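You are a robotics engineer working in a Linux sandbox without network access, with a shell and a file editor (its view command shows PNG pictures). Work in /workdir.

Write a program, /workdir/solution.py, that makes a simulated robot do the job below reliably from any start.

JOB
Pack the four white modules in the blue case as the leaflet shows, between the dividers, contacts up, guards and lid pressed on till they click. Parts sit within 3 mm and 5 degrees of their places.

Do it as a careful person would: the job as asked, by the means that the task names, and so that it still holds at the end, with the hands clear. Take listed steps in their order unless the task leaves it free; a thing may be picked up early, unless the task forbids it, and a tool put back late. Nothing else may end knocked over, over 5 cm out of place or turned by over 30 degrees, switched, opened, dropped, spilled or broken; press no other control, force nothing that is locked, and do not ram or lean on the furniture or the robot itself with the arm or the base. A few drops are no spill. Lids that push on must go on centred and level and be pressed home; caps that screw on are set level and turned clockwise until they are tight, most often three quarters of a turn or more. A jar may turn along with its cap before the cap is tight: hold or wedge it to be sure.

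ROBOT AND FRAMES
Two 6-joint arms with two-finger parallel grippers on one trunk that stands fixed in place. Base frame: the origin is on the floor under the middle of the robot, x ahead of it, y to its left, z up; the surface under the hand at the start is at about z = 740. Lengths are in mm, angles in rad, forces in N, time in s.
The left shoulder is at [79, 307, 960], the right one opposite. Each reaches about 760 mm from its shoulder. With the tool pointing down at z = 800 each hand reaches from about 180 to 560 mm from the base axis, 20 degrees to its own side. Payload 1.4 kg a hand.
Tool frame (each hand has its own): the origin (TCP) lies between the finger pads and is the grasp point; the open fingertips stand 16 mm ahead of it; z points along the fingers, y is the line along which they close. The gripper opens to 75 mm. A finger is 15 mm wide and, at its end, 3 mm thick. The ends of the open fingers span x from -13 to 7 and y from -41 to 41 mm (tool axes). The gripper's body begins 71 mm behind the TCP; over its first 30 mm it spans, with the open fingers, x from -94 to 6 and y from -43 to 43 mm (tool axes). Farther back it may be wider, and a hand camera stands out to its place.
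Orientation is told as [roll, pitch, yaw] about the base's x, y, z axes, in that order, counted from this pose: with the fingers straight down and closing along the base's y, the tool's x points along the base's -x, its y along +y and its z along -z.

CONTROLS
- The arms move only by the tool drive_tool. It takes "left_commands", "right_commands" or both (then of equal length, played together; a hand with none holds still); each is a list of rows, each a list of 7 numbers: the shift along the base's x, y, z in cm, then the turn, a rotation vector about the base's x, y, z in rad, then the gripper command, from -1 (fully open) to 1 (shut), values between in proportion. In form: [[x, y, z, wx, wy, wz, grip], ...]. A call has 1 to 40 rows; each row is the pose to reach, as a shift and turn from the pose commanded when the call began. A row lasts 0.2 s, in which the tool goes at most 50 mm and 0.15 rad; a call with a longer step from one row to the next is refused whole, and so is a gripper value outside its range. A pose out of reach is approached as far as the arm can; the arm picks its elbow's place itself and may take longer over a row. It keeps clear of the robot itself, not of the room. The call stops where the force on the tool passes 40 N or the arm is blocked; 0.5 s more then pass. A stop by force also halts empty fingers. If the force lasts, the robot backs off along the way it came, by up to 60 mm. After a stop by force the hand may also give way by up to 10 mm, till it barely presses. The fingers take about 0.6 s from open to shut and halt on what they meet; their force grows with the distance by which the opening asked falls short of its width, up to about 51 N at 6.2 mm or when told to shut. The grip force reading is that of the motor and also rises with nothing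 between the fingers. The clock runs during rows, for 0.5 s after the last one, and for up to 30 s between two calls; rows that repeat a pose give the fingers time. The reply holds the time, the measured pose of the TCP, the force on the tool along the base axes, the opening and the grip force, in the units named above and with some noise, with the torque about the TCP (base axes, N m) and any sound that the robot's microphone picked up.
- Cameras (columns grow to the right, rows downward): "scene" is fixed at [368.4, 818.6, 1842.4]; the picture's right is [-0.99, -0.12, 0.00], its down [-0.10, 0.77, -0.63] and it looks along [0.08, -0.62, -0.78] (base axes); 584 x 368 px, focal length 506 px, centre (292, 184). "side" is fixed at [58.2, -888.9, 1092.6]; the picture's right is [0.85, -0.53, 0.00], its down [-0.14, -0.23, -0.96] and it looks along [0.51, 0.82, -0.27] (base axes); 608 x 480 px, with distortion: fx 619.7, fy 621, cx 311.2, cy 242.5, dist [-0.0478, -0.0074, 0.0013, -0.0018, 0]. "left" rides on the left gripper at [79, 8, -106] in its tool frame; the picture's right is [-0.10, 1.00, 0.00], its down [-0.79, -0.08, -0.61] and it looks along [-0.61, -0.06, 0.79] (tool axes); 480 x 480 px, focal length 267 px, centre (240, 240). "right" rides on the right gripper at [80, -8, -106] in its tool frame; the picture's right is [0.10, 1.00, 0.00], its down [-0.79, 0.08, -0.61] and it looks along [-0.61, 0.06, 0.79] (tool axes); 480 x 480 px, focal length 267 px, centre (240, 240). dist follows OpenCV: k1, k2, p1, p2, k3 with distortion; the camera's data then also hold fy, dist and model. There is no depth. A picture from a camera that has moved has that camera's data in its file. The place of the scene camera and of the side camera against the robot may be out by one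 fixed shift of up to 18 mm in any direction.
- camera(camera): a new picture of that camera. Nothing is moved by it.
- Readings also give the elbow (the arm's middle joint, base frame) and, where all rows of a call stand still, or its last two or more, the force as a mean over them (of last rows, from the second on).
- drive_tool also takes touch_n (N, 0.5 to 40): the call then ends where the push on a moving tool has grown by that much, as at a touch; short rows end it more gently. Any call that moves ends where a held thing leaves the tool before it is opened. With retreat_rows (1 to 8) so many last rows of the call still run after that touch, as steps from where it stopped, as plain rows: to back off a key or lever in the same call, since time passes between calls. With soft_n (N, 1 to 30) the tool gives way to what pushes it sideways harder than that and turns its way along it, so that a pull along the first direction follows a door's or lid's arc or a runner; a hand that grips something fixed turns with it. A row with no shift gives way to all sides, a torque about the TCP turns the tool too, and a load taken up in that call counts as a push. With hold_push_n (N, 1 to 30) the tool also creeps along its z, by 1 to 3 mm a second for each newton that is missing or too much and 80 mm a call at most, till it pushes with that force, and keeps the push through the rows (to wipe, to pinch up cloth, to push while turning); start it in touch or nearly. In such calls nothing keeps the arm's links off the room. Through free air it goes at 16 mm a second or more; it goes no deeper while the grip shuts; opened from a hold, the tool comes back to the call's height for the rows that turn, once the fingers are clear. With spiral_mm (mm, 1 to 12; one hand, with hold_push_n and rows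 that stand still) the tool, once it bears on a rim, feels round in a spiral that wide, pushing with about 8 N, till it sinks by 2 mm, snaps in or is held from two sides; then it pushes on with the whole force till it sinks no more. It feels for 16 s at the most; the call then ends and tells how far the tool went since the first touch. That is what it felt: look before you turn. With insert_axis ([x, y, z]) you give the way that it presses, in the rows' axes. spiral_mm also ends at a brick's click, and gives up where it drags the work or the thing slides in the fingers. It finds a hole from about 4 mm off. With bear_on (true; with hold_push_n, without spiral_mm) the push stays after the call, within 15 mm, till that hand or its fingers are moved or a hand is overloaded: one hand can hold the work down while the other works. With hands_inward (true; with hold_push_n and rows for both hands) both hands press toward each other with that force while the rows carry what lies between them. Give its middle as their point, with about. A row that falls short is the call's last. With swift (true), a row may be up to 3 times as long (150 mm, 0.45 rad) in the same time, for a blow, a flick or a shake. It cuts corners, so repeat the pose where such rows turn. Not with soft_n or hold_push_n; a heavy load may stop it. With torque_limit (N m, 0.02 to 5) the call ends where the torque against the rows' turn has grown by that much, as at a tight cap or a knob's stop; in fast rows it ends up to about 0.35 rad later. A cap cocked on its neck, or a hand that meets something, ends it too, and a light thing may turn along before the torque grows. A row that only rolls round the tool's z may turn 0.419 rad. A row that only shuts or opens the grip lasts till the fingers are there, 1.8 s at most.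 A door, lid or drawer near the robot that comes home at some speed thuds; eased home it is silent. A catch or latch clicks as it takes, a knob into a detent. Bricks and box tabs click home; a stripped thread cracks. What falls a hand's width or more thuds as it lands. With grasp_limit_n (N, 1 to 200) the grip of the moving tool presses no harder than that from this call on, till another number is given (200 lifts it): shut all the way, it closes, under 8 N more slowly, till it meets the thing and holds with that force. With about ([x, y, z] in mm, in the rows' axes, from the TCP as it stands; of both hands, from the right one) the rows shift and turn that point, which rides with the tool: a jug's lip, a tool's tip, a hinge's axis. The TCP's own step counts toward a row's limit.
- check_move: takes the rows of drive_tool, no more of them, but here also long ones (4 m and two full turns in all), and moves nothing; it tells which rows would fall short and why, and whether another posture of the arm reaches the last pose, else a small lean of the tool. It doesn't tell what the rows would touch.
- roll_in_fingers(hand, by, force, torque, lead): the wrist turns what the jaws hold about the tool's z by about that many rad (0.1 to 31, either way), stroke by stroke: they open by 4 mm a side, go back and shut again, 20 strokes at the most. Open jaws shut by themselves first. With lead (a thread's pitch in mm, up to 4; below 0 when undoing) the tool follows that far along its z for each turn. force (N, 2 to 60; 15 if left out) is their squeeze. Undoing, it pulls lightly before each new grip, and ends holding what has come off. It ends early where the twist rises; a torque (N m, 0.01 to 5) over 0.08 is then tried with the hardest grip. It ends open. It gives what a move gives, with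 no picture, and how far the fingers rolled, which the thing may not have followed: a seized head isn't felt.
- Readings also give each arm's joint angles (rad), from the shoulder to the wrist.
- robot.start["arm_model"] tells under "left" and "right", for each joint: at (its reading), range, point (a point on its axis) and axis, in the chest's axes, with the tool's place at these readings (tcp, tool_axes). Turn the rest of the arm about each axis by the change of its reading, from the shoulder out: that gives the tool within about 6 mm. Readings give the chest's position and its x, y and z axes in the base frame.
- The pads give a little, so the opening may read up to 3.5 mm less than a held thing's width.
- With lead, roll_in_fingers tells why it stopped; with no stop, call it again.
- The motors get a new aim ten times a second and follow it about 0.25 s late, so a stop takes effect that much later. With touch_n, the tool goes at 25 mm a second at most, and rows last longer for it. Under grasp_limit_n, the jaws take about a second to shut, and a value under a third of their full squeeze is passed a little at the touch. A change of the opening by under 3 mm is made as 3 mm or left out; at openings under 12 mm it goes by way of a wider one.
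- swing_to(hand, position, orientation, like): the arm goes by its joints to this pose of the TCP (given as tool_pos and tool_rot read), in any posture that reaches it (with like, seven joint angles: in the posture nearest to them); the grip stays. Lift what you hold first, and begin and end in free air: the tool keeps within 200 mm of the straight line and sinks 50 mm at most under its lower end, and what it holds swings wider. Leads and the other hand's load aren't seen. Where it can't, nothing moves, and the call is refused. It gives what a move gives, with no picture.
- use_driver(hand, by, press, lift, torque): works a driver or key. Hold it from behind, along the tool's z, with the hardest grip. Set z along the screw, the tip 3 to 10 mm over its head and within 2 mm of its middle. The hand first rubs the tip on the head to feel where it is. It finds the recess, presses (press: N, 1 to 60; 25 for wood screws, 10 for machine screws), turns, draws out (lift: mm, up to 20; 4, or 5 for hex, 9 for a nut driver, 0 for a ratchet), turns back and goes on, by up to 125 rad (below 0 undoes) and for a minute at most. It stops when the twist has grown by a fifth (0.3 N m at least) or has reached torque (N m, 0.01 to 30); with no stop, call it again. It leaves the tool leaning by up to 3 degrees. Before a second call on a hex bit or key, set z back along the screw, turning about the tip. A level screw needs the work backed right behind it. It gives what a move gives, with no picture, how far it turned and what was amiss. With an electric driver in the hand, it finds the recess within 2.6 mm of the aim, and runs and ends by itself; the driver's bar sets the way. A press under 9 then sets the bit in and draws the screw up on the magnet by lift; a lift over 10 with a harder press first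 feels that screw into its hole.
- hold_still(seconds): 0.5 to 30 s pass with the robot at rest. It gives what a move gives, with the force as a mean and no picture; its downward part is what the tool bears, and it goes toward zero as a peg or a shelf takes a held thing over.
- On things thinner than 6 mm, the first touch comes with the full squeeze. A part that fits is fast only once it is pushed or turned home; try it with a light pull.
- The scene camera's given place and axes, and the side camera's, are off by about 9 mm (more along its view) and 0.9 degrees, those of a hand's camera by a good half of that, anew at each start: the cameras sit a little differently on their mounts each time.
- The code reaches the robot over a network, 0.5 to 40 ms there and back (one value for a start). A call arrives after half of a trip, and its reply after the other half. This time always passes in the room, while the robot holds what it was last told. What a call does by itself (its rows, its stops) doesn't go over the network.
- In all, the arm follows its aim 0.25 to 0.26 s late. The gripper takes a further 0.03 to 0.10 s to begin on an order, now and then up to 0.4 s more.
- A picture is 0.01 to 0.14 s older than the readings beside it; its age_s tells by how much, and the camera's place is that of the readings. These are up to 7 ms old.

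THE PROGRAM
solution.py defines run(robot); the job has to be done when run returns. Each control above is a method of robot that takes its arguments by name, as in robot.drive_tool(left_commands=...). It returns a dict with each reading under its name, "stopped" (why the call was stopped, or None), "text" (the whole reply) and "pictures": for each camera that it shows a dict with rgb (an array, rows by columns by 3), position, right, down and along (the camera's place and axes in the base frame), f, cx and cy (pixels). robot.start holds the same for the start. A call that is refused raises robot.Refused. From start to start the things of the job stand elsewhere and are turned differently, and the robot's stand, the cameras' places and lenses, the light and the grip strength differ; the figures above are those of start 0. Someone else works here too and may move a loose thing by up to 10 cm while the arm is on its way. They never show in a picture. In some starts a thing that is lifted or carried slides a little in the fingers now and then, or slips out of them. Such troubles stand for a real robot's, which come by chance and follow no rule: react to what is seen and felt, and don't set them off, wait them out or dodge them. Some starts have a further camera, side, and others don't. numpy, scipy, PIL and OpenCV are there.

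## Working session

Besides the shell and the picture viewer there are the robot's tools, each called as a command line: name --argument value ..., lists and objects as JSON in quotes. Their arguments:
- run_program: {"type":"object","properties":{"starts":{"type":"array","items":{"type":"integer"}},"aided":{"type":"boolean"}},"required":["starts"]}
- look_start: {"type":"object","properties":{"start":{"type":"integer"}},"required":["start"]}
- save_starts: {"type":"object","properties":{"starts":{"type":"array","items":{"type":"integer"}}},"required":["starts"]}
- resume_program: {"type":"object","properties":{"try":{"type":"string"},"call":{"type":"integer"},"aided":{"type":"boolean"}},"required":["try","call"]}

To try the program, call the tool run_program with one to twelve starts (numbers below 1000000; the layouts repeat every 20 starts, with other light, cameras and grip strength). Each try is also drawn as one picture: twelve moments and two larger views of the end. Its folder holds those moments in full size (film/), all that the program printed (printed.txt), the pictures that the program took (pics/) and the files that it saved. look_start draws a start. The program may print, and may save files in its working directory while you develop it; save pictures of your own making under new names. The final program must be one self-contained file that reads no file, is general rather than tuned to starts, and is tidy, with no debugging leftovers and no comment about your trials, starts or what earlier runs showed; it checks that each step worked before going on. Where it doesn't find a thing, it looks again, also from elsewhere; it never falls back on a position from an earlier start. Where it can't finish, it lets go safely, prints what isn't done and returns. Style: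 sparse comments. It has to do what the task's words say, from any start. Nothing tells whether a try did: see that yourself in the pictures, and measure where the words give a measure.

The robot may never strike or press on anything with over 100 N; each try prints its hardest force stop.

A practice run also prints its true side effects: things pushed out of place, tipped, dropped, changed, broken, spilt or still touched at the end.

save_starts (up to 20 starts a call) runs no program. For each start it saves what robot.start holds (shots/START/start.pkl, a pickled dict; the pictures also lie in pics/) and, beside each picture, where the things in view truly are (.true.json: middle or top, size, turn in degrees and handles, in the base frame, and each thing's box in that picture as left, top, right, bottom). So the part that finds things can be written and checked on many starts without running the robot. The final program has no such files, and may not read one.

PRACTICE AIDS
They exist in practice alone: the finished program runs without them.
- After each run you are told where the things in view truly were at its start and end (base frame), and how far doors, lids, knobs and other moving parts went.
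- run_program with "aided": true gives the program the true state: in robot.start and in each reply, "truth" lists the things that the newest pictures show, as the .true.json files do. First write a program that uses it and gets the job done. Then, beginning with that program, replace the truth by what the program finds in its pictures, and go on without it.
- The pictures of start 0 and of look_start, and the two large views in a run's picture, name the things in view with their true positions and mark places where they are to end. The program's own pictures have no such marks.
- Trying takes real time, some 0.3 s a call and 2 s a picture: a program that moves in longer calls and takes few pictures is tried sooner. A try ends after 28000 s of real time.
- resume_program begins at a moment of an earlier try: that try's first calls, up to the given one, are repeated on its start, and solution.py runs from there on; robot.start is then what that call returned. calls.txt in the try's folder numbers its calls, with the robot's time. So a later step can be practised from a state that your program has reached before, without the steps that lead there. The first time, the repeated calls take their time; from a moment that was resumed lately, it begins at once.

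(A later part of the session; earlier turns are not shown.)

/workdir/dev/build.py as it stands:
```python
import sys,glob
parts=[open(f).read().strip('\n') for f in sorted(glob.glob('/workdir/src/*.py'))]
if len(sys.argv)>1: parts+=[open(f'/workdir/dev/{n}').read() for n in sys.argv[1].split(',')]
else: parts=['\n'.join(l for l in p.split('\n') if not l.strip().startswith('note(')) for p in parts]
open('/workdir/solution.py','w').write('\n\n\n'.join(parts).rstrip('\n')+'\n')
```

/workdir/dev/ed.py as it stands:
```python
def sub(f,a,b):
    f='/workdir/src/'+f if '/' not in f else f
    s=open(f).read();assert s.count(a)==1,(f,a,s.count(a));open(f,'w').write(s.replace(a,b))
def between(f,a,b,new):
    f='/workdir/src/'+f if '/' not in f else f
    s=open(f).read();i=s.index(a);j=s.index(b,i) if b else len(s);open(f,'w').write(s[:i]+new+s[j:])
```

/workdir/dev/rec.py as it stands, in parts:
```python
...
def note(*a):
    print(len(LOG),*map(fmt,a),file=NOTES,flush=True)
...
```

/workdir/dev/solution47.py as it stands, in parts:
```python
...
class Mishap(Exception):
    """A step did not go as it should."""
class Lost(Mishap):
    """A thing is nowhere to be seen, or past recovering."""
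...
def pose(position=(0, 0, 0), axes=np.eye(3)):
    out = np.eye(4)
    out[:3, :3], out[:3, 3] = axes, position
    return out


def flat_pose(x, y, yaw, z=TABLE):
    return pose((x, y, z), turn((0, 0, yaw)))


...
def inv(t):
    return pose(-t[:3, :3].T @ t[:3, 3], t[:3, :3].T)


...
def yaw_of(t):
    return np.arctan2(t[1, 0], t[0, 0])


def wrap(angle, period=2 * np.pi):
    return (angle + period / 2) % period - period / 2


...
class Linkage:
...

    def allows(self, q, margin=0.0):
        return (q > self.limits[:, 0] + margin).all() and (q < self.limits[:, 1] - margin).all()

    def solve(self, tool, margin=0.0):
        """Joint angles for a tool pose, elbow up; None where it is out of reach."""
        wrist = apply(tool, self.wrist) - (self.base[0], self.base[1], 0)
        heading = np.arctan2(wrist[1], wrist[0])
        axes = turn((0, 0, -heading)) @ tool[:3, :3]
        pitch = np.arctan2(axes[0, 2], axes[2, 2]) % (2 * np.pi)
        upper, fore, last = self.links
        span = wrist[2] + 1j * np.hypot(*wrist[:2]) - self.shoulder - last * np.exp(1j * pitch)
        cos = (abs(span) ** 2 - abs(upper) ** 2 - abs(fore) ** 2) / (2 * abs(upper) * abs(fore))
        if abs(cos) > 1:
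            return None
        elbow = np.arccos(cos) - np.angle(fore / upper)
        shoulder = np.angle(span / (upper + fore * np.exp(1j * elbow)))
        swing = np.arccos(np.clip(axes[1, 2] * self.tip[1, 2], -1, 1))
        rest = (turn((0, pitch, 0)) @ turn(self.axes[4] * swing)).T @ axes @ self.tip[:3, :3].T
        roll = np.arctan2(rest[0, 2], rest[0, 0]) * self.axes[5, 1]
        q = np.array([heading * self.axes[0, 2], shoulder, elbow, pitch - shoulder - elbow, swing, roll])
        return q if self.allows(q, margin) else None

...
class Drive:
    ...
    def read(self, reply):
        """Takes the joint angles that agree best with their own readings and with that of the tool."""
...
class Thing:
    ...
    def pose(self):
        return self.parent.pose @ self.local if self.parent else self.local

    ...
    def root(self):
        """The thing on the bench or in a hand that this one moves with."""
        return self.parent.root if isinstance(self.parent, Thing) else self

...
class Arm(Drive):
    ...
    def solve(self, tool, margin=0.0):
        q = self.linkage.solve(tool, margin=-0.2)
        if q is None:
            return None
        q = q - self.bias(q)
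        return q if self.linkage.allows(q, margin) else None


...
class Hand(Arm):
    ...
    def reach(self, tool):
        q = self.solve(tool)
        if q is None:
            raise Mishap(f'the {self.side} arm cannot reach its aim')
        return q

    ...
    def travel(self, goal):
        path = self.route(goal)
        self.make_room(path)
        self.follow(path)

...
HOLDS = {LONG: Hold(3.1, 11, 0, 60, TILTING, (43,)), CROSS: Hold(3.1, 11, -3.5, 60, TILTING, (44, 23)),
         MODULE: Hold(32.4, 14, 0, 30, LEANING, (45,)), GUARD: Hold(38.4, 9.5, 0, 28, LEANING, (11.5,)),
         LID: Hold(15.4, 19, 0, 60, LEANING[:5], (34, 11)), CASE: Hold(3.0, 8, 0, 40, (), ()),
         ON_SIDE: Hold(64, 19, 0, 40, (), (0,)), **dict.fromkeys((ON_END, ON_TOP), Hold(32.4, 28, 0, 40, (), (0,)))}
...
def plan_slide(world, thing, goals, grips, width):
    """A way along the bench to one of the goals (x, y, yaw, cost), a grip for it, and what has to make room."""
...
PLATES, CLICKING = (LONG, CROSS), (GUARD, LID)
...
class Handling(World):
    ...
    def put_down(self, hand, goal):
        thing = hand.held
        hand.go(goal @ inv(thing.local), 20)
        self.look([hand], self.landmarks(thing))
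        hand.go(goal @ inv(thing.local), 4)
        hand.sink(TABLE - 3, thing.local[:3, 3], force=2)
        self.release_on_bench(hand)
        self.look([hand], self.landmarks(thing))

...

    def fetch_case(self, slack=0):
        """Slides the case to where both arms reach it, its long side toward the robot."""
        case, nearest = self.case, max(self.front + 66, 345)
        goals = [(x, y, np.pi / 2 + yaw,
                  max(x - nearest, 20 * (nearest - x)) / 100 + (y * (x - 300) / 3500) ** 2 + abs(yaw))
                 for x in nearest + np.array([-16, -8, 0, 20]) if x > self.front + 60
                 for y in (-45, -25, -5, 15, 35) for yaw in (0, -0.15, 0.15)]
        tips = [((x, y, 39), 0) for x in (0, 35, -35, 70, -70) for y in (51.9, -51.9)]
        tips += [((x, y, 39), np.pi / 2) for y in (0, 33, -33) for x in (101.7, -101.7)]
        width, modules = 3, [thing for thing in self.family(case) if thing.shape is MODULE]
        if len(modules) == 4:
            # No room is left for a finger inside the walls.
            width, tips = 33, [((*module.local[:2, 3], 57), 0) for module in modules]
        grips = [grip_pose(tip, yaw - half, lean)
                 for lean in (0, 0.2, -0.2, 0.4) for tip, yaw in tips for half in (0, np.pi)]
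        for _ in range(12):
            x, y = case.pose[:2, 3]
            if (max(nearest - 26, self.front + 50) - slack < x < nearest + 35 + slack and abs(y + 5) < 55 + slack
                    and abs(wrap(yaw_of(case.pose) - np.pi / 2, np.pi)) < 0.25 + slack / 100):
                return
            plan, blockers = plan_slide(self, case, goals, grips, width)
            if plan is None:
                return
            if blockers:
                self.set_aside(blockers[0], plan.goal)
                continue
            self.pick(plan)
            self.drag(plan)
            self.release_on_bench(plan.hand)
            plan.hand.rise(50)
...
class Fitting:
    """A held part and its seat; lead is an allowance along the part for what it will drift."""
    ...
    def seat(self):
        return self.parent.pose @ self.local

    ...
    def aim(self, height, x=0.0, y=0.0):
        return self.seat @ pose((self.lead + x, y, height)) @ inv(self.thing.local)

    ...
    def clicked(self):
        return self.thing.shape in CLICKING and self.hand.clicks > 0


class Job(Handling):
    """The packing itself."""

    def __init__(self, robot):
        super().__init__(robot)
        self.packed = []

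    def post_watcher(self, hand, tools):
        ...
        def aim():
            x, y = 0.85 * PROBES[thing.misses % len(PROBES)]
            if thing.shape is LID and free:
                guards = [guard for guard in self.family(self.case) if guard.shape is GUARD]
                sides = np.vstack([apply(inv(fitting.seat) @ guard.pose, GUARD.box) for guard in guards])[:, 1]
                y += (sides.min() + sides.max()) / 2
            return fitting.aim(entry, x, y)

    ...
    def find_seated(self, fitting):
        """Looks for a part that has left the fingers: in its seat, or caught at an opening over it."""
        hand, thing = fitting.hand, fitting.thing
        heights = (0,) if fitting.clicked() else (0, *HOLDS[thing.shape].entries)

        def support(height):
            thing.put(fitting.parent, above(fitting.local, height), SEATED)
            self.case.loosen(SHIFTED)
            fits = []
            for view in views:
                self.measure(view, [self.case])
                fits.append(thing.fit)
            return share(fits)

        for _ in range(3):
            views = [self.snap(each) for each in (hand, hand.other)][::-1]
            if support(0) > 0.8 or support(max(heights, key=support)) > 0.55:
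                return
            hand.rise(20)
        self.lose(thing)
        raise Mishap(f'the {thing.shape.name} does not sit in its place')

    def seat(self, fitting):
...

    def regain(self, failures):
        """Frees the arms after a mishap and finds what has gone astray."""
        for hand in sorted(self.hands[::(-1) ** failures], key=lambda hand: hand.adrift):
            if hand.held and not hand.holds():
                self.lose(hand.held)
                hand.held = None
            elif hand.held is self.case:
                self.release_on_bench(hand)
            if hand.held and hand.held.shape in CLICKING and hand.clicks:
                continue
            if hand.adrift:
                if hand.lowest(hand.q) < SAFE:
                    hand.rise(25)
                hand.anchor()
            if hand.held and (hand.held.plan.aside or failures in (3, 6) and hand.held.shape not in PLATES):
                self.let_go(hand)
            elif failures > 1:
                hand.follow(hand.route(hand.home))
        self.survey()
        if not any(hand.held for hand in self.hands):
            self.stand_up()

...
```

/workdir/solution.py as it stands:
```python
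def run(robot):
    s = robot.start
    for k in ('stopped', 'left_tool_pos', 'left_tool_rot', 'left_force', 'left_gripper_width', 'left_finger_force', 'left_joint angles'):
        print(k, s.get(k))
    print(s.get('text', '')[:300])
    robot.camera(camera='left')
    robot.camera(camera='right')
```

```bash
cd /workdir && cp dev/solution47.py solution.py && python3 - <<'EOF'
import glob,re,numpy as np
J=[]
for f in sorted(glob.glob('runs/0[34]*/notes.txt')):
    if f<'runs/037': continue
    best=None
    for l in list(open(f))+['0 PACK']:
        w=l.split()
        if len(w)>1 and w[1]=='tug':
            r=float(w[4])
            if best is None or r>best[0]: best=(r,float(w[2]),float(w[3]),float(w[5]),f.split('/')[1],w[0])
        elif len(w)>1 and w[1]=='PACK' and best: J.append(best);best=None
a=np.array([j[:4] for j in J]);print(len(a),'largest rise per draw, pct',np.percentile(a[:,0],[25,50,75,90,97,100]),'>=10:',(a[:,0]>=10).sum())
for j in sorted(J)[::-1][:12]: print(j)
EOF
cat > /tmp/e.py <<'EOF'
exec(open('/workdir/dev/ed.py').read())
sub('d_arm.py','''    def allows(self, q, margin=0.0):
        return (q > self.limits[:, 0] + margin).all() and (q < self.limits[:, 1] - margin).all()
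''','''    def leeway(self, q):
        return min((q - self.limits[:, 0]).min(), (self.limits[:, 1] - q).min())
''')
sub('d_arm.py','return q if self.allows(q, margin) else None','return q if self.leeway(q) > margin else None')
sub('e_filter.py','return q if self.linkage.allows(q, margin) else None','return q if self.linkage.leeway(q) > margin else None')
sub('f_hand.py','''        q = self.solve(tool)
        if q is None:
            raise Mishap''','''        q = self.solve(tool, -0.03)
        if q is None:
            raise Mishap''')
sub('i_job.py','''    def fetch_case(self, slack=0):
        """Slides the case to where both arms reach it, its long side toward the robot."""
        case, nearest = self.case, max(self.front + 66, 345)
        goals = [(x, y, np.pi / 2 + yaw,
                  max(x - nearest, 20 * (nearest - x)) / 100 + (y * (x - 300) / 3500) ** 2 + abs(yaw))
                 for x in nearest + np.array([-16, -8, 0, 20]) if x > self.front + 60
                 for y in (-45, -25, -5, 15, 35) for yaw in (0, -0.15, 0.15)]
''','''    def fetch_case(self, slack=0, leeway=lambda place: 1):
        """Slides the case to where both arms reach it with some leeway, its long side toward the robot."""
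        case, nearest = self.case, max(self.front + 66, 345)
        square = np.copysign(np.pi / 2, yaw_of(case.pose))
        goals = [(x, y, square + yaw,
                  max(x - nearest, 20 * (nearest - x)) / 100 + (y * (x - 300) / 3500) ** 2 + abs(yaw))
                 for x in nearest + np.array([-16, -8, 0, 20]) if x > self.front + 60
                 for y in (-45, -25, -5, 15, 35) for yaw in (0, -0.15, 0.15)]
        goals = [goal for goal in goals if leeway(flat_pose(*goal[:3])) > 0.04]
''')
sub('i_job.py','''                    and abs(wrap(yaw_of(case.pose) - np.pi / 2, np.pi)) < 0.25 + slack / 100):
                return
            plan, blockers = plan_slide(self, case, goals, grips, width)
''','''                    and abs(wrap(yaw_of(case.pose) - square, np.pi)) < 0.25 + slack / 100 and leeway(case.pose) > 0):
                return
            plan, blockers = plan_slide(self, case, goals, grips, width) if goals else (None, [])
''')
sub('i_job.py','''        return self.thing.shape in CLICKING and self.hand.clicks > 0
''','''        return self.thing.shape in CLICKING and self.hand.clicks > 0

    def levels(self):
        return (0,) if self.clicked() else (0, *HOLDS[self.thing.shape].entries)

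    def leeway(self, case):
        """How far the joints stay from their limits on the way in, with the case at this pose."""
        path = [self.hand.solve(case @ inv(self.parent.root.pose) @ self.aim(level), -0.1) for level in self.levels()]
        return min(-1 if q is None else self.hand.linkage.leeway(q) for q in path)
''')
sub('i_job.py','''        heights = (0,) if fitting.clicked() else (0, *HOLDS[thing.shape].entries)
''','')
sub('i_job.py','support(max(heights, key=support))','support(max(fitting.levels(), key=support))')
between('i_job.py','''        thing = hand.held
        ways = [(hand.solve''','''    def regain(''','''        fittings = [Fitting(hand, parent, local) for local in places]
        ways = [fitting for fitting in fittings if fitting.leeway(self.case.pose) > -0.03]
        if not ways:
            hand.travel(hand.home)
            self.fetch_case(leeway=lambda case: max(fitting.leeway(case) for fitting in fittings))
            raise Mishap(f'the {shape.name} cannot be brought to its place')
        fitting = min(ways, key=lambda way: abs(hand.reach(way.aim(0))[5]))
        self.seat(fitting)
        self.packed.append(fitting.thing)

''')
EOF
python3 /tmp/e.py; grep -n "allows" src/*.py; cat > dev/tight.py <<'EOF'
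_take=Job.take;_pack=Job.pack
def take(s,shape,parent,places):
    _take(s,shape,parent,places)
    if 'truth' not in s.robot.start or len(s.packed) not in (0,2,3): return
    h=s.left if s.left.held else s.right
    F=max([Fitting(h,parent,l) for l in places],key=lambda f:f.leeway(s.case.pose))
    q=h.reach(F.aim(F.levels()[1]))
    if not hasattr(s,'keep'):
        s.keep=(h,h.linkage.limits.copy());h.linkage.limits[3,1]=q[3]-0.045
        note('TIGHT',q,F.leeway(s.case.pose))
def pack(s,*a):
    _pack(s,*a)
    if hasattr(s,'keep'): s.keep[0].linkage.limits=s.keep[1];del s.keep
    if 'truth' in s.robot.start and len(s.packed)==4: raise Lost('enough')
Job.take=take;Job.pack=pack
EOF
python3 dev/build.py rec.py,tight.py && python3 -c "import ast;ast.parse(open('solution.py').read())"; awk 'length>120' src/*.py
```

```text
55 largest rise per draw, pct [ 4.02    4.7     7.55   11.054  14.0832 16.    ] >=10: 7
(16.0, 0.0, 3.0, 2.7, '046_start264', '242')
(14.48, 0.0, 3.0, 2.7, '046_start264', '186')
(13.84, 0.81, 4.5, 2.7, '046_start262', '228')
(13.79, 1.0, 3.0, 2.4, '037_start214', '53')
(12.17, 0.0, 3.0, 2.7, '046_start261', '609')
(11.67, 1.25, 3.75, 2.6, '048_start269', '243')
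(10.13, 0.0, 3.0, 2.6, '043_start235', '355')
(9.86, 0.62, 3.0, 2.7, '046_start261', '550')
(9.85, 0.0, 3.0, 2.8, '043_start241', '266')
(9.72, 0.16, 3.75, 2.8, '037_start192', '83')
(9.62, 0.0, 3.0, 2.8, '043_start241', '144')
(8.59, 0.25, 3.0, 4.4, '046_start261', '106')
        note('ASIDE', thing, plan.hand.side, thing.pose[:2, 3], plan.goal[:2, 3], turn_vector(plan.grasp[:3, :3] @ DOWN))
            note('TURN', [*NEXT, MODULE].index(thing.shape), [*NEXT, MODULE].index(shape), plan.hand.side, thing.pose[:2, 3], plan.goal[:2, 3], plan.grasp[:3, 2])
```

run_program --starts '[269,271,276,277,273,262]' --aided true

```text
start 269: the program ran to its end; ended at 573 s after 349 calls; force stops 0; side effects: none; picture: runs/054_start269/film.png
truly, at the start (base frame, mm): transit case middle [439.0, -265.0, 764.0], turned 165.0 degrees; long divider middle [545.0, 30.0, 771.0], turned -90.0 degrees; long divider middle [590.0, 30.0, 771.0], turned -90.0 degrees; cross divider middle [500.0, 30.0, 771.0], turned -90.0 degrees; white module middle [403.0, -404.0, 772.0], turned 14.0 degrees; white module middle [349.0, -491.0, 772.0], turned 7.0 degrees; white module middle [475.0, -476.0, 772.0], turned -19.0 degrees; white module middle [478.0, -586.0, 772.0], turned -75.0 degrees; contact guard middle [484.0, -85.0, 746.0], turned -15.0 degrees; contact guard middle [399.0, -133.0, 746.0], turned 37.0 degrees; contact guard middle [379.0, 29.0, 746.0], turned 21.0 degrees; contact guard middle [456.0, 142.0, 746.0], turned -10.0 degrees; case lid middle [657.0, -514.0, 773.0], turned -111.0 degrees
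truly, at the end (base frame, mm): transit case middle [354.0, 25.0, 764.0], turned 84.0 degrees; long divider middle [340.0, 26.0, 767.0], turned 84.0 degrees; long divider middle [368.0, 25.0, 767.0], turned 84.0 degrees; cross divider middle [344.0, 205.0, 763.0], turned -18.0 degrees; white module middle [403.0, -404.0, 772.0], turned 14.0 degrees; white module middle [349.0, -491.0, 772.0], turned 7.0 degrees; white module middle [475.0, -476.0, 772.0], turned -19.0 degrees; white module middle [478.0, -586.0, 772.0], turned -75.0 degrees; contact guard middle [484.0, -85.0, 746.0], turned -15.0 degrees; contact guard middle [367.0, -636.0, 746.0], turned -50.0 degrees; contact guard middle [363.0, 282.0, 746.0], turned -4.0 degrees; contact guard middle [482.0, 272.0, 746.0], turned -4.0 degrees; case lid middle [657.0, -514.0, 773.0], turned -111.0 degrees
Stopped: the cross divider cannot be brought to its place. Not packed: 1 x cross divider, 4 x module, 4 x guard, 1 x lid

start 271: the program ran to its end; ended at 597 s after 381 calls; force stops 0; side effects: none; picture: runs/054_start271/film.png
truly, at the start (base frame, mm): transit case middle [465.0, -310.0, 764.0], turned -88.0 degrees; long divider middle [495.0, -20.0, 771.0], turned -90.0 degrees; long divider middle [540.0, -20.0, 771.0], turned -90.0 degrees; cross divider middle [450.0, -20.0, 771.0], turned -90.0 degrees; white module middle [271.0, -339.0, 772.0], turned 32.0 degrees; white module middle [434.0, -534.0, 772.0], turned 10.0 degrees; white module middle [294.0, -576.0, 772.0], turned 7.0 degrees; white module middle [328.0, -658.0, 772.0], turned -13.0 degrees; contact guard middle [341.0, -176.0, 746.0], turned -3.0 degrees; contact guard middle [318.0, -106.0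, 746.0], turned 19.0 degrees; contact guard middle [303.0, 21.0, 746.0], turned -8.0 degrees; contact guard middle [304.0, 98.0, 746.0], turned -20.0 degrees; case lid middle [615.0, -581.0, 773.0], turned -111.0 degrees
truly, at the end (base frame, mm): transit case middle [339.0, -52.0, 764.0], turned -92.0 degrees; long divider middle [325.0, -52.0, 767.0], turned -92.0 degrees; long divider middle [354.0, -53.0, 767.0], turned 88.0 degrees; cross divider middle [352.0, -284.0, 741.0], turned -173.0 degrees; white module middle [245.0, -452.0, 772.0], turned -38.0 degrees; white module middle [434.0, -534.0, 772.0], turned 10.0 degrees; white module middle [294.0, -576.0, 772.0], turned 7.0 degrees; white module middle [328.0, -658.0, 772.0], turned -13.0 degrees; contact guard middle [461.0, -625.0, 746.0], turned -38.0 degrees; contact guard middle [285.0, 183.0, 746.0], turned -29.0 degrees; contact guard middle [360.0, 239.0, 746.0], turned -12.0 degrees; contact guard middle [490.0, 235.0, 746.0], turned -8.0 degrees; case lid middle [615.0, -581.0, 773.0], turned -111.0 degrees
Stopped: the cross divider cannot be brought to its place. Not packed: 1 x cross divider, 4 x module, 4 x guard, 1 x lid

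start 276: the program ran to its end; ended at 621 s after 401 calls; force stops 0; side effects: none; picture: runs/054_start276/film.png
truly, at the start (base frame, mm): transit case middle [532.0, -99.0, 764.0], turned -90.0 degrees; long divider middle [595.0, 180.0, 771.0], turned -90.0 degrees; long divider middle [640.0, 180.0, 771.0], turned -90.0 degrees; cross divider middle [550.0, 180.0, 771.0], turned -90.0 degrees; white module middle [543.0, -248.0, 772.0], turned 3.0 degrees; white module middle [429.0, -293.0, 772.0], turned -8.0 degrees; white module middle [460.0, -396.0, 772.0], turned -6.0 degrees; white module middle [429.0, -485.0, 772.0], turned 124.0 degrees; contact guard middle [387.0, -2.0, 746.0], turned -29.0 degrees; contact guard middle [356.0, 134.0, 746.0], turned -38.0 degrees; contact guard middle [347.0, 209.0, 746.0], turned -2.0 degrees; contact guard middle [461.0, 195.0, 746.0], turned 35.0 degrees; case lid middle [700.0, -373.0, 773.0], turned -94.0 degrees
truly, at the end (base frame, mm): transit case middle [391.0, 37.0, 764.0], turned -89.0 degrees; long divider middle [376.0, 37.0, 767.0], turned 91.0 degrees; long divider middle [405.0, 37.0, 767.0], turned 91.0 degrees; cross divider middle [367.0, 240.0, 763.0], turned 169.0 degrees; white module middle [543.0, -248.0, 772.0], turned 3.0 degrees; white module middle [429.0, -293.0, 772.0], turned -8.0 degrees; white module middle [460.0, -396.0, 772.0], turned -6.0 degrees; white module middle [429.0, -485.0, 772.0], turned 124.0 degrees; contact guard middle [488.0, 342.0, 746.0], turned 5.0 degrees; contact guard middle [363.0, 336.0, 746.0], turned 6.0 degrees; contact guard middle [397.0, -619.0, 746.0], turned -46.0 degrees; contact guard middle [522.0, -673.0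, 746.0], turned -40.0 degrees; case lid middle [700.0, -373.0, 773.0], turned -94.0 degrees
Stopped: the cross divider cannot be brought to its place. Not packed: 1 x cross divider, 4 x module, 4 x guard, 1 x lid

start 277: the program ran to its end; ended at 685 s after 444 calls; force stops 0; side effects: none; picture: runs/054_start277/film.png
truly, at the start (base frame, mm): transit case middle [505.0, -142.0, 764.0], turned -100.0 degrees; long divider middle [545.0, 130.0, 771.0], turned -90.0 degrees; long divider middle [590.0, 130.0, 771.0], turned -90.0 degrees; cross divider middle [500.0, 130.0, 771.0], turned -90.0 degrees; white module middle [321.0, -250.0, 772.0], turned 15.0 degrees; white module middle [381.0, -363.0, 772.0], turned -33.0 degrees; white module middle [386.0, -470.0, 772.0], turned -1.0 degrees; white module middle [442.0, -578.0, 772.0], turned 6.0 degrees; contact guard middle [327.0, -89.0, 746.0], turned 33.0 degrees; contact guard middle [351.0, 21.0, 746.0], turned 0.0 degrees; contact guard middle [338.0, 174.0, 746.0], turned 2.0 degrees; contact guard middle [371.0, 256.0, 746.0], turned -173.0 degrees; case lid middle [616.0, -412.0, 773.0], turned -99.0 degrees
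truly, at the end (base frame, mm): transit case middle [336.0, 5.0, 764.0], turned -89.0 degrees; long divider middle [350.0, 6.0, 767.0], turned 91.0 degrees; long divider middle [321.0, 5.0, 767.0], turned 91.0 degrees; cross divider middle [335.0, 6.0, 767.0], turned 3.0 degrees; white module middle [321.0, -250.0, 772.0], turned 15.0 degrees; white module middle [301.0, 53.0, 776.0], turned 91.0 degrees; white module middle [386.0, -470.0, 772.0], turned -1.0 degrees; white module middle [442.0, -578.0, 772.0], turned 6.0 degrees; contact guard middle [365.0, 373.0, 746.0], turned 13.0 degrees; contact guard middle [490.0, 375.0, 746.0], turned 9.0 degrees; contact guard middle [472.0, -224.0, 746.0], turned 10.0 degrees; contact guard middle [371.0, 256.0, 746.0], turned -173.0 degrees; case lid middle [616.0, -412.0, 773.0], turned -99.0 degrees
Stopped: enough. Not packed: 3 x module, 4 x guard, 1 x lid

start 273: the program ran to its end; ended at 673 s after 450 calls; force stops 0; side effects: none; picture: runs/054_start273/film.png
truly, at the start (base frame, mm): transit case middle [545.0, -39.0, 764.0], turned -107.0 degrees; long divider middle [545.0, 230.0, 771.0], turned -90.0 degrees; long divider middle [590.0, 230.0, 771.0], turned -90.0 degrees; cross divider middle [500.0, 230.0, 771.0], turned -90.0 degrees; white module middle [406.0, -229.0, 772.0], turned -5.0 degrees; white module middle [401.0, -294.0, 772.0], turned -12.0 degrees; white module middle [393.0, -376.0, 772.0], turned 0.0 degrees; white module middle [393.0, -459.0, 772.0], turned 23.0 degrees; contact guard middle [403.0, 29.0, 746.0], turned 17.0 degrees; contact guard middle [313.0, 92.0, 746.0], turned 12.0 degrees; contact guard middle [416.0, 144.0, 746.0], turned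 0.0 degrees; contact guard middle [501.0, 343.0, 746.0], turned -105.0 degrees; case lid middle [587.0, -329.0, 773.0], turned -92.0 degrees
truly, at the end (base frame, mm): transit case middle [352.0, -17.0, 764.0], turned -90.0 degrees; long divider middle [367.0, -16.0, 767.0], turned -90.0 degrees; long divider middle [337.0, -17.0, 767.0], turned 90.0 degrees; cross divider middle [352.0, -16.0, 767.0], turned 1.0 degrees; white module middle [406.0, -229.0, 772.0], turned -5.0 degrees; white module middle [318.0, 33.0, 776.0], turned 90.0 degrees; white module middle [393.0, -376.0, 772.0], turned 0.0 degrees; white module middle [393.0, -459.0, 772.0], turned 23.0 degrees; contact guard middle [309.0, 367.0, 746.0], turned 16.0 degrees; contact guard middle [368.0, 266.0, 746.0], turned -6.0 degrees; contact guard middle [305.0, -567.0, 746.0], turned -49.0 degrees; contact guard middle [501.0, 343.0, 746.0], turned -105.0 degrees; case lid middle [587.0, -329.0, 773.0], turned -92.0 degrees
Stopped: enough. Not packed: 3 x module, 4 x guard, 1 x lid

start 262: the program ran to its end; ended at 288 s after 178 calls; force stops 0; side effects: none; picture: runs/054_start262/film.png
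truly, at the start (base frame, mm): transit case middle [594.0, -58.0, 764.0], turned -102.0 degrees; long divider middle [595.0, 230.0, 771.0], turned -90.0 degrees; long divider middle [640.0, 230.0, 771.0], turned -90.0 degrees; cross divider middle [550.0, 230.0, 771.0], turned -90.0 degrees; white module middle [392.0, -204.0, 772.0], turned 10.0 degrees; white module middle [483.0, -273.0, 772.0], turned 7.0 degrees; white module middle [483.0, -360.0, 772.0], turned -168.0 degrees; white module middle [373.0, -436.0, 772.0], turned -1.0 degrees; contact guard middle [466.0, 48.0, 746.0], turned 1.0 degrees; contact guard middle [368.0, 85.0, 746.0], turned 7.0 degrees; contact guard middle [431.0, 217.0, 746.0], turned -20.0 degrees; contact guard middle [419.0, 302.0, 746.0], turned 19.0 degrees; case lid middle [625.0, -330.0, 773.0], turned -92.0 degrees
truly, at the end (base frame, mm): transit case middle [383.0, -15.0, 764.0], turned -90.0 degrees; long divider middle [595.0, 230.0, 771.0], turned -90.0 degrees; long divider middle [414.0, 131.0, 741.0], turned 158.0 degrees; cross divider middle [550.0, 230.0, 771.0], turned -90.0 degrees; white module middle [392.0, -204.0, 772.0], turned 10.0 degrees; white module middle [483.0, -273.0, 772.0], turned 7.0 degrees; white module middle [483.0, -360.0, 772.0], turned -168.0 degrees; white module middle [373.0, -436.0, 772.0], turned -1.0 degrees; contact guard middle [480.0, 449.0, 746.0], turned 20.0 degrees; contact guard middle [359.0, 407.0, 746.0], turned 20.0 degrees; contact guard middle [431.0, 217.0, 746.0], turned -20.0 degrees; contact guard middle [419.0, 302.0, 746.0], turned 19.0 degrees; case lid middle [625.0, -330.0, 773.0], turned -92.0 degrees
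Stopped: there is no way to set a guard aside. Not packed: 2 x long divider, 1 x cross divider, 4 x module, 4 x guard, 1 x lid
```

```bash
cd /workdir && cp dev/solution47.py solution.py; for s in 269 271 276 277 273 262; do echo == $s; grep "TIGHT\|MISHAP\|SLIDE\|ASIDE\|PACK\|seated" runs/054_start$s/notes.txt | awk '/TIGHT/{p=1} p' | cut -c1-150 | uniq -f1 -c | head -24; done
```

```text
== 269
      1 159 TIGHT [ 0.87  0.96  1.    1.3   1.66 -0.79] -0.04
      1 161 SLIDE right [[344.62 -13.17  -1.71] [344.81   0.92  -1.72] [345.    15.    -1.72]] []
      1 181 MISHAP the long divider cannot be brought to its place
      1 214 seated 1.00 [ 0.29  0.16  0.84  9.58 -1.84  0.58]
      1 214 PACK long divider left [538.05   4.   748.05] [-0.44 -0.11  3.1 ]
      2 246 MISHAP the left arm did not get to its aim
      1 277 seated 1.00 [-0.16  0.13  1.01  9.02  3.15  1.05]
      1 277 PACK cross divider left [493.5    5.62 748.79] [ 0.14 -0.14 -0.01]
      1 309 TIGHT [0.72 0.63 1.53 0.89 1.64 0.6 ] -0.04
     10 310 MISHAP the cross divider cannot be brought to its place
== 271
      1 193 TIGHT [ 0.83  0.87  1.17  1.24  1.65 -0.77] -0.05
      1 195 SLIDE left [[344.82 -19.09  -1.57] [340.91 -32.05  -1.57] [337.   -45.    -1.57]] []
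      1 213 MISHAP the long divider cannot be brought to its place
      1 243 seated 0.99 [-0.51 -0.13  0.66 10.62  2.83  0.96]
      1 243 PACK long divider right [492.57  -4.22 748.09] [-0.22  0.22 -3.12]
      1 325 seated 0.93 [ 0.06  0.09  0.71 -1.69 -3.59  1.83]
      1 325 PACK cross divider right [448.19  -6.02 748.7 ] [-0.   -0.11  3.14]
      1 342 TIGHT [0.64 0.64 1.54 1.   1.55 0.61] -0.04
     10 343 MISHAP the cross divider cannot be brought to its place
== 276
      1 128 TIGHT [ 0.79  1.    0.9   1.27  1.6  -0.76] -0.05
      1 130 SLIDE right [[388.33  -8.92  -1.59] [387.67  13.04  -1.58] [387.    35.    -1.57]] [guard guard]
      1 130 ASIDE guard right [347.7  201.56] [ 371. -630.] [ 0.14 -0.56 -0.04]
      1 157 SLIDE right [[387.52 -11.6   -1.59] [387.26  11.7   -1.58] [387.    35.    -1.57]] [guard]
      1 157 ASIDE guard right [461.65 183.2 ] [ 491. -690.] [ 0.14 -0.56 -0.04]
      1 188 SLIDE right [[387.79 -11.54  -1.59] [387.39  11.73  -1.58] [387.    35.    -1.57]] []
      1 206 MISHAP the long divider cannot be brought to its place
      1 235 seated 1.00 [ 0.15  0.81  0.99 26.97 -0.23  5.09]
      1 235 PACK long divider left [596.12 163.54 748.36] [-0.22 -0.27  3.11]
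      1 339 seated 0.99 [ 0.    0.99  0.85 20.19 -0.89  3.82]
      1 339 PACK cross divider left [551.22 165.01 748.79] [-0.   -0.05  3.14]
      1 361 TIGHT [0.62 0.84 1.2  1.14 1.6  0.64] -0.05
     10 363 MISHAP the cross divider cannot be brought to its place
== 277
      1 126 TIGHT [ 0.97  0.99  0.96  1.3   1.66 -0.65] -0.04
      1 128 SLIDE right [[348.99 -26.04   1.56] [347.    -5.52   1.56] [345.    15.     1.57]] [guard]
      1 128 ASIDE guard right [334.36 170.27] [ 468. -230.] [ 0.07 -0.42 -0.01]
      1 162 SLIDE right [[350.29 -29.19   1.55] [347.65  -7.1    1.56] [345.    15.     1.57]] []
      1 179 MISHAP the long divider cannot be brought to its place
      1 221 seated 1.00 [ 0.3  -0.15  1.    6.68  0.54 -2.22]
      1 221 PACK long divider left [542.09 121.99 748.16] [0.   0.   3.14]
      1 285 seated 0.99 [ 0.07  0.91  0.88 28.9   0.57  2.05]
      1 285 PACK cross divider left [496.17 122.82 748.77] [0. 0. 0.]
      1 314 TIGHT [0.73 0.74 1.38 1.02 1.58 0.68] -0.05
      1 315 SLIDE right [[343.81   7.87   1.55] [336.4   21.44   1.56] [329.    35.     1.57]] []
      1 332 MISHAP the cross divider cannot be brought to its place
      1 384 seated 0.99 [-0.02  0.69  0.75 -9.95 -0.58  0.34]
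      1 384 PACK module right [ 370.33 -369.12  740.13] [0. 0. 0.]
      1 397 TIGHT [ 1.07  0.94  0.93  1.24  1.55 -0.49] -0.05
      1 398 SLIDE left [[328.61  27.69   1.55] [328.81  11.35   1.56] [329.    -5.     1.57]] []
      1 416 MISHAP the module cannot be brought to its place
      1 440 seated 0.98 [-0.48  0.06 -0.34  0.39  0.63 -3.51]
      1 440 MISHAP enough
== 273
      1 148 TIGHT [ 0.95  0.8   1.27  1.02  1.56 -0.79] -0.05
      1 149 SLIDE right [[345.82 -26.55   1.42] [345.41  -5.77   1.42] [345.    15.     1.42]] [guard]
      1 149 ASIDE guard right [405.83 147.1 ] [ 299. -570.] [ 0.   -0.56  0.  ]
      1 174 SLIDE right [[345.29 -29.73   1.42] [345.15  -7.37   1.42] [345.    15.     1.42]] []
      1 193 MISHAP the long divider cannot be brought to its place
      1 223 seated 1.00 [-0.03  0.02  1.19  2.8  -1.91 -1.83]
      1 223 PACK long divider left [534.28 231.79 748.2 ] [0. 0. 0.]
      1 291 seated 0.99 [-0.08  0.4   1.11 -7.25  3.02  1.35]
      1 291 PACK cross divider left [489.27 232.07 748.75] [0. 0. 0.]
      1 321 TIGHT [0.74 0.76 1.35 1.   1.55 0.57] -0.05
      1 322 SLIDE right [[342.58   7.73   1.42] [339.79  21.37   1.57] [337.    35.     1.72]] []
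      1 340 MISHAP the cross divider cannot be brought to its place
      1 387 seated 0.94 [ -0.2    0.58   0.79 -13.26  -0.44   0.72]
      1 387 PACK module right [ 392.84 -294.18  739.96] [0. 0. 0.]
      1 398 TIGHT [ 1.05  0.91  1.    1.2   1.56 -0.57] -0.05
      1 399 SLIDE left [[335.73  30.     1.69] [340.37   2.5    1.63] [345.   -25.     1.57]] []
      1 417 MISHAP the module cannot be brought to its place
      1 446 seated 0.93 [ 0.8   0.23 -0.11 -3.38  6.73 -0.64]
      1 446 MISHAP enough
== 262
      1 138 TIGHT [ 0.85  0.88  1.12  1.15  1.55 -0.74] -0.05
      1 140 SLIDE right [[383.46 -11.66   1.56] [382.23  11.67   1.56] [381.    35.     1.57]] [guard]
      1 140 MISHAP there is no way to set a guard aside
      1 141 SLIDE right [[383.46 -11.66   1.56] [382.23  11.67   1.56] [381.    35.     1.57]] [guard]
      1 141 MISHAP there is no way to set a guard aside
      1 144 SLIDE right [[383.46 -11.66   1.56] [382.23  11.67   1.56] [381.    35.     1.57]] [guard]
      1 144 MISHAP there is no way to set a guard aside
      1 147 SLIDE right [[383.46 -11.66   1.56] [382.23  11.67   1.56] [381.    35.     1.57]] [guard]
      1 147 MISHAP there is no way to set a guard aside
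      1 150 SLIDE right [[383.46 -11.66   1.56] [382.23  11.67   1.56] [381.    35.     1.57]] [guard]
      1 150 MISHAP there is no way to set a guard aside
      1 153 SLIDE right [[383.46 -11.66   1.56] [382.23  11.67   1.56] [381.    35.     1.57]] [guard]
      1 153 MISHAP there is no way to set a guard aside
      1 156 SLIDE right [[383.46 -11.66   1.56] [382.23  11.67   1.56] [381.    35.     1.57]] [guard]
      1 156 MISHAP there is no way to set a guard aside
      1 159 SLIDE right [[383.46 -11.66   1.56] [382.23  11.67   1.56] [381.    35.     1.57]] [guard]
      1 159 MISHAP there is no way to set a guard aside
      1 162 SLIDE right [[383.46 -11.66   1.56] [382.23  11.67   1.56] [381.    35.     1.57]] [guard]
      1 162 MISHAP there is no way to set a guard aside
      1 165 SLIDE right [[383.46 -11.66   1.56] [382.23  11.67   1.56] [381.    35.     1.57]] [guard]
      1 165 MISHAP there is no way to set a guard aside
```

```bash
cd /workdir && python3 dev/build.py rec.py
```

```text
(no output)
```

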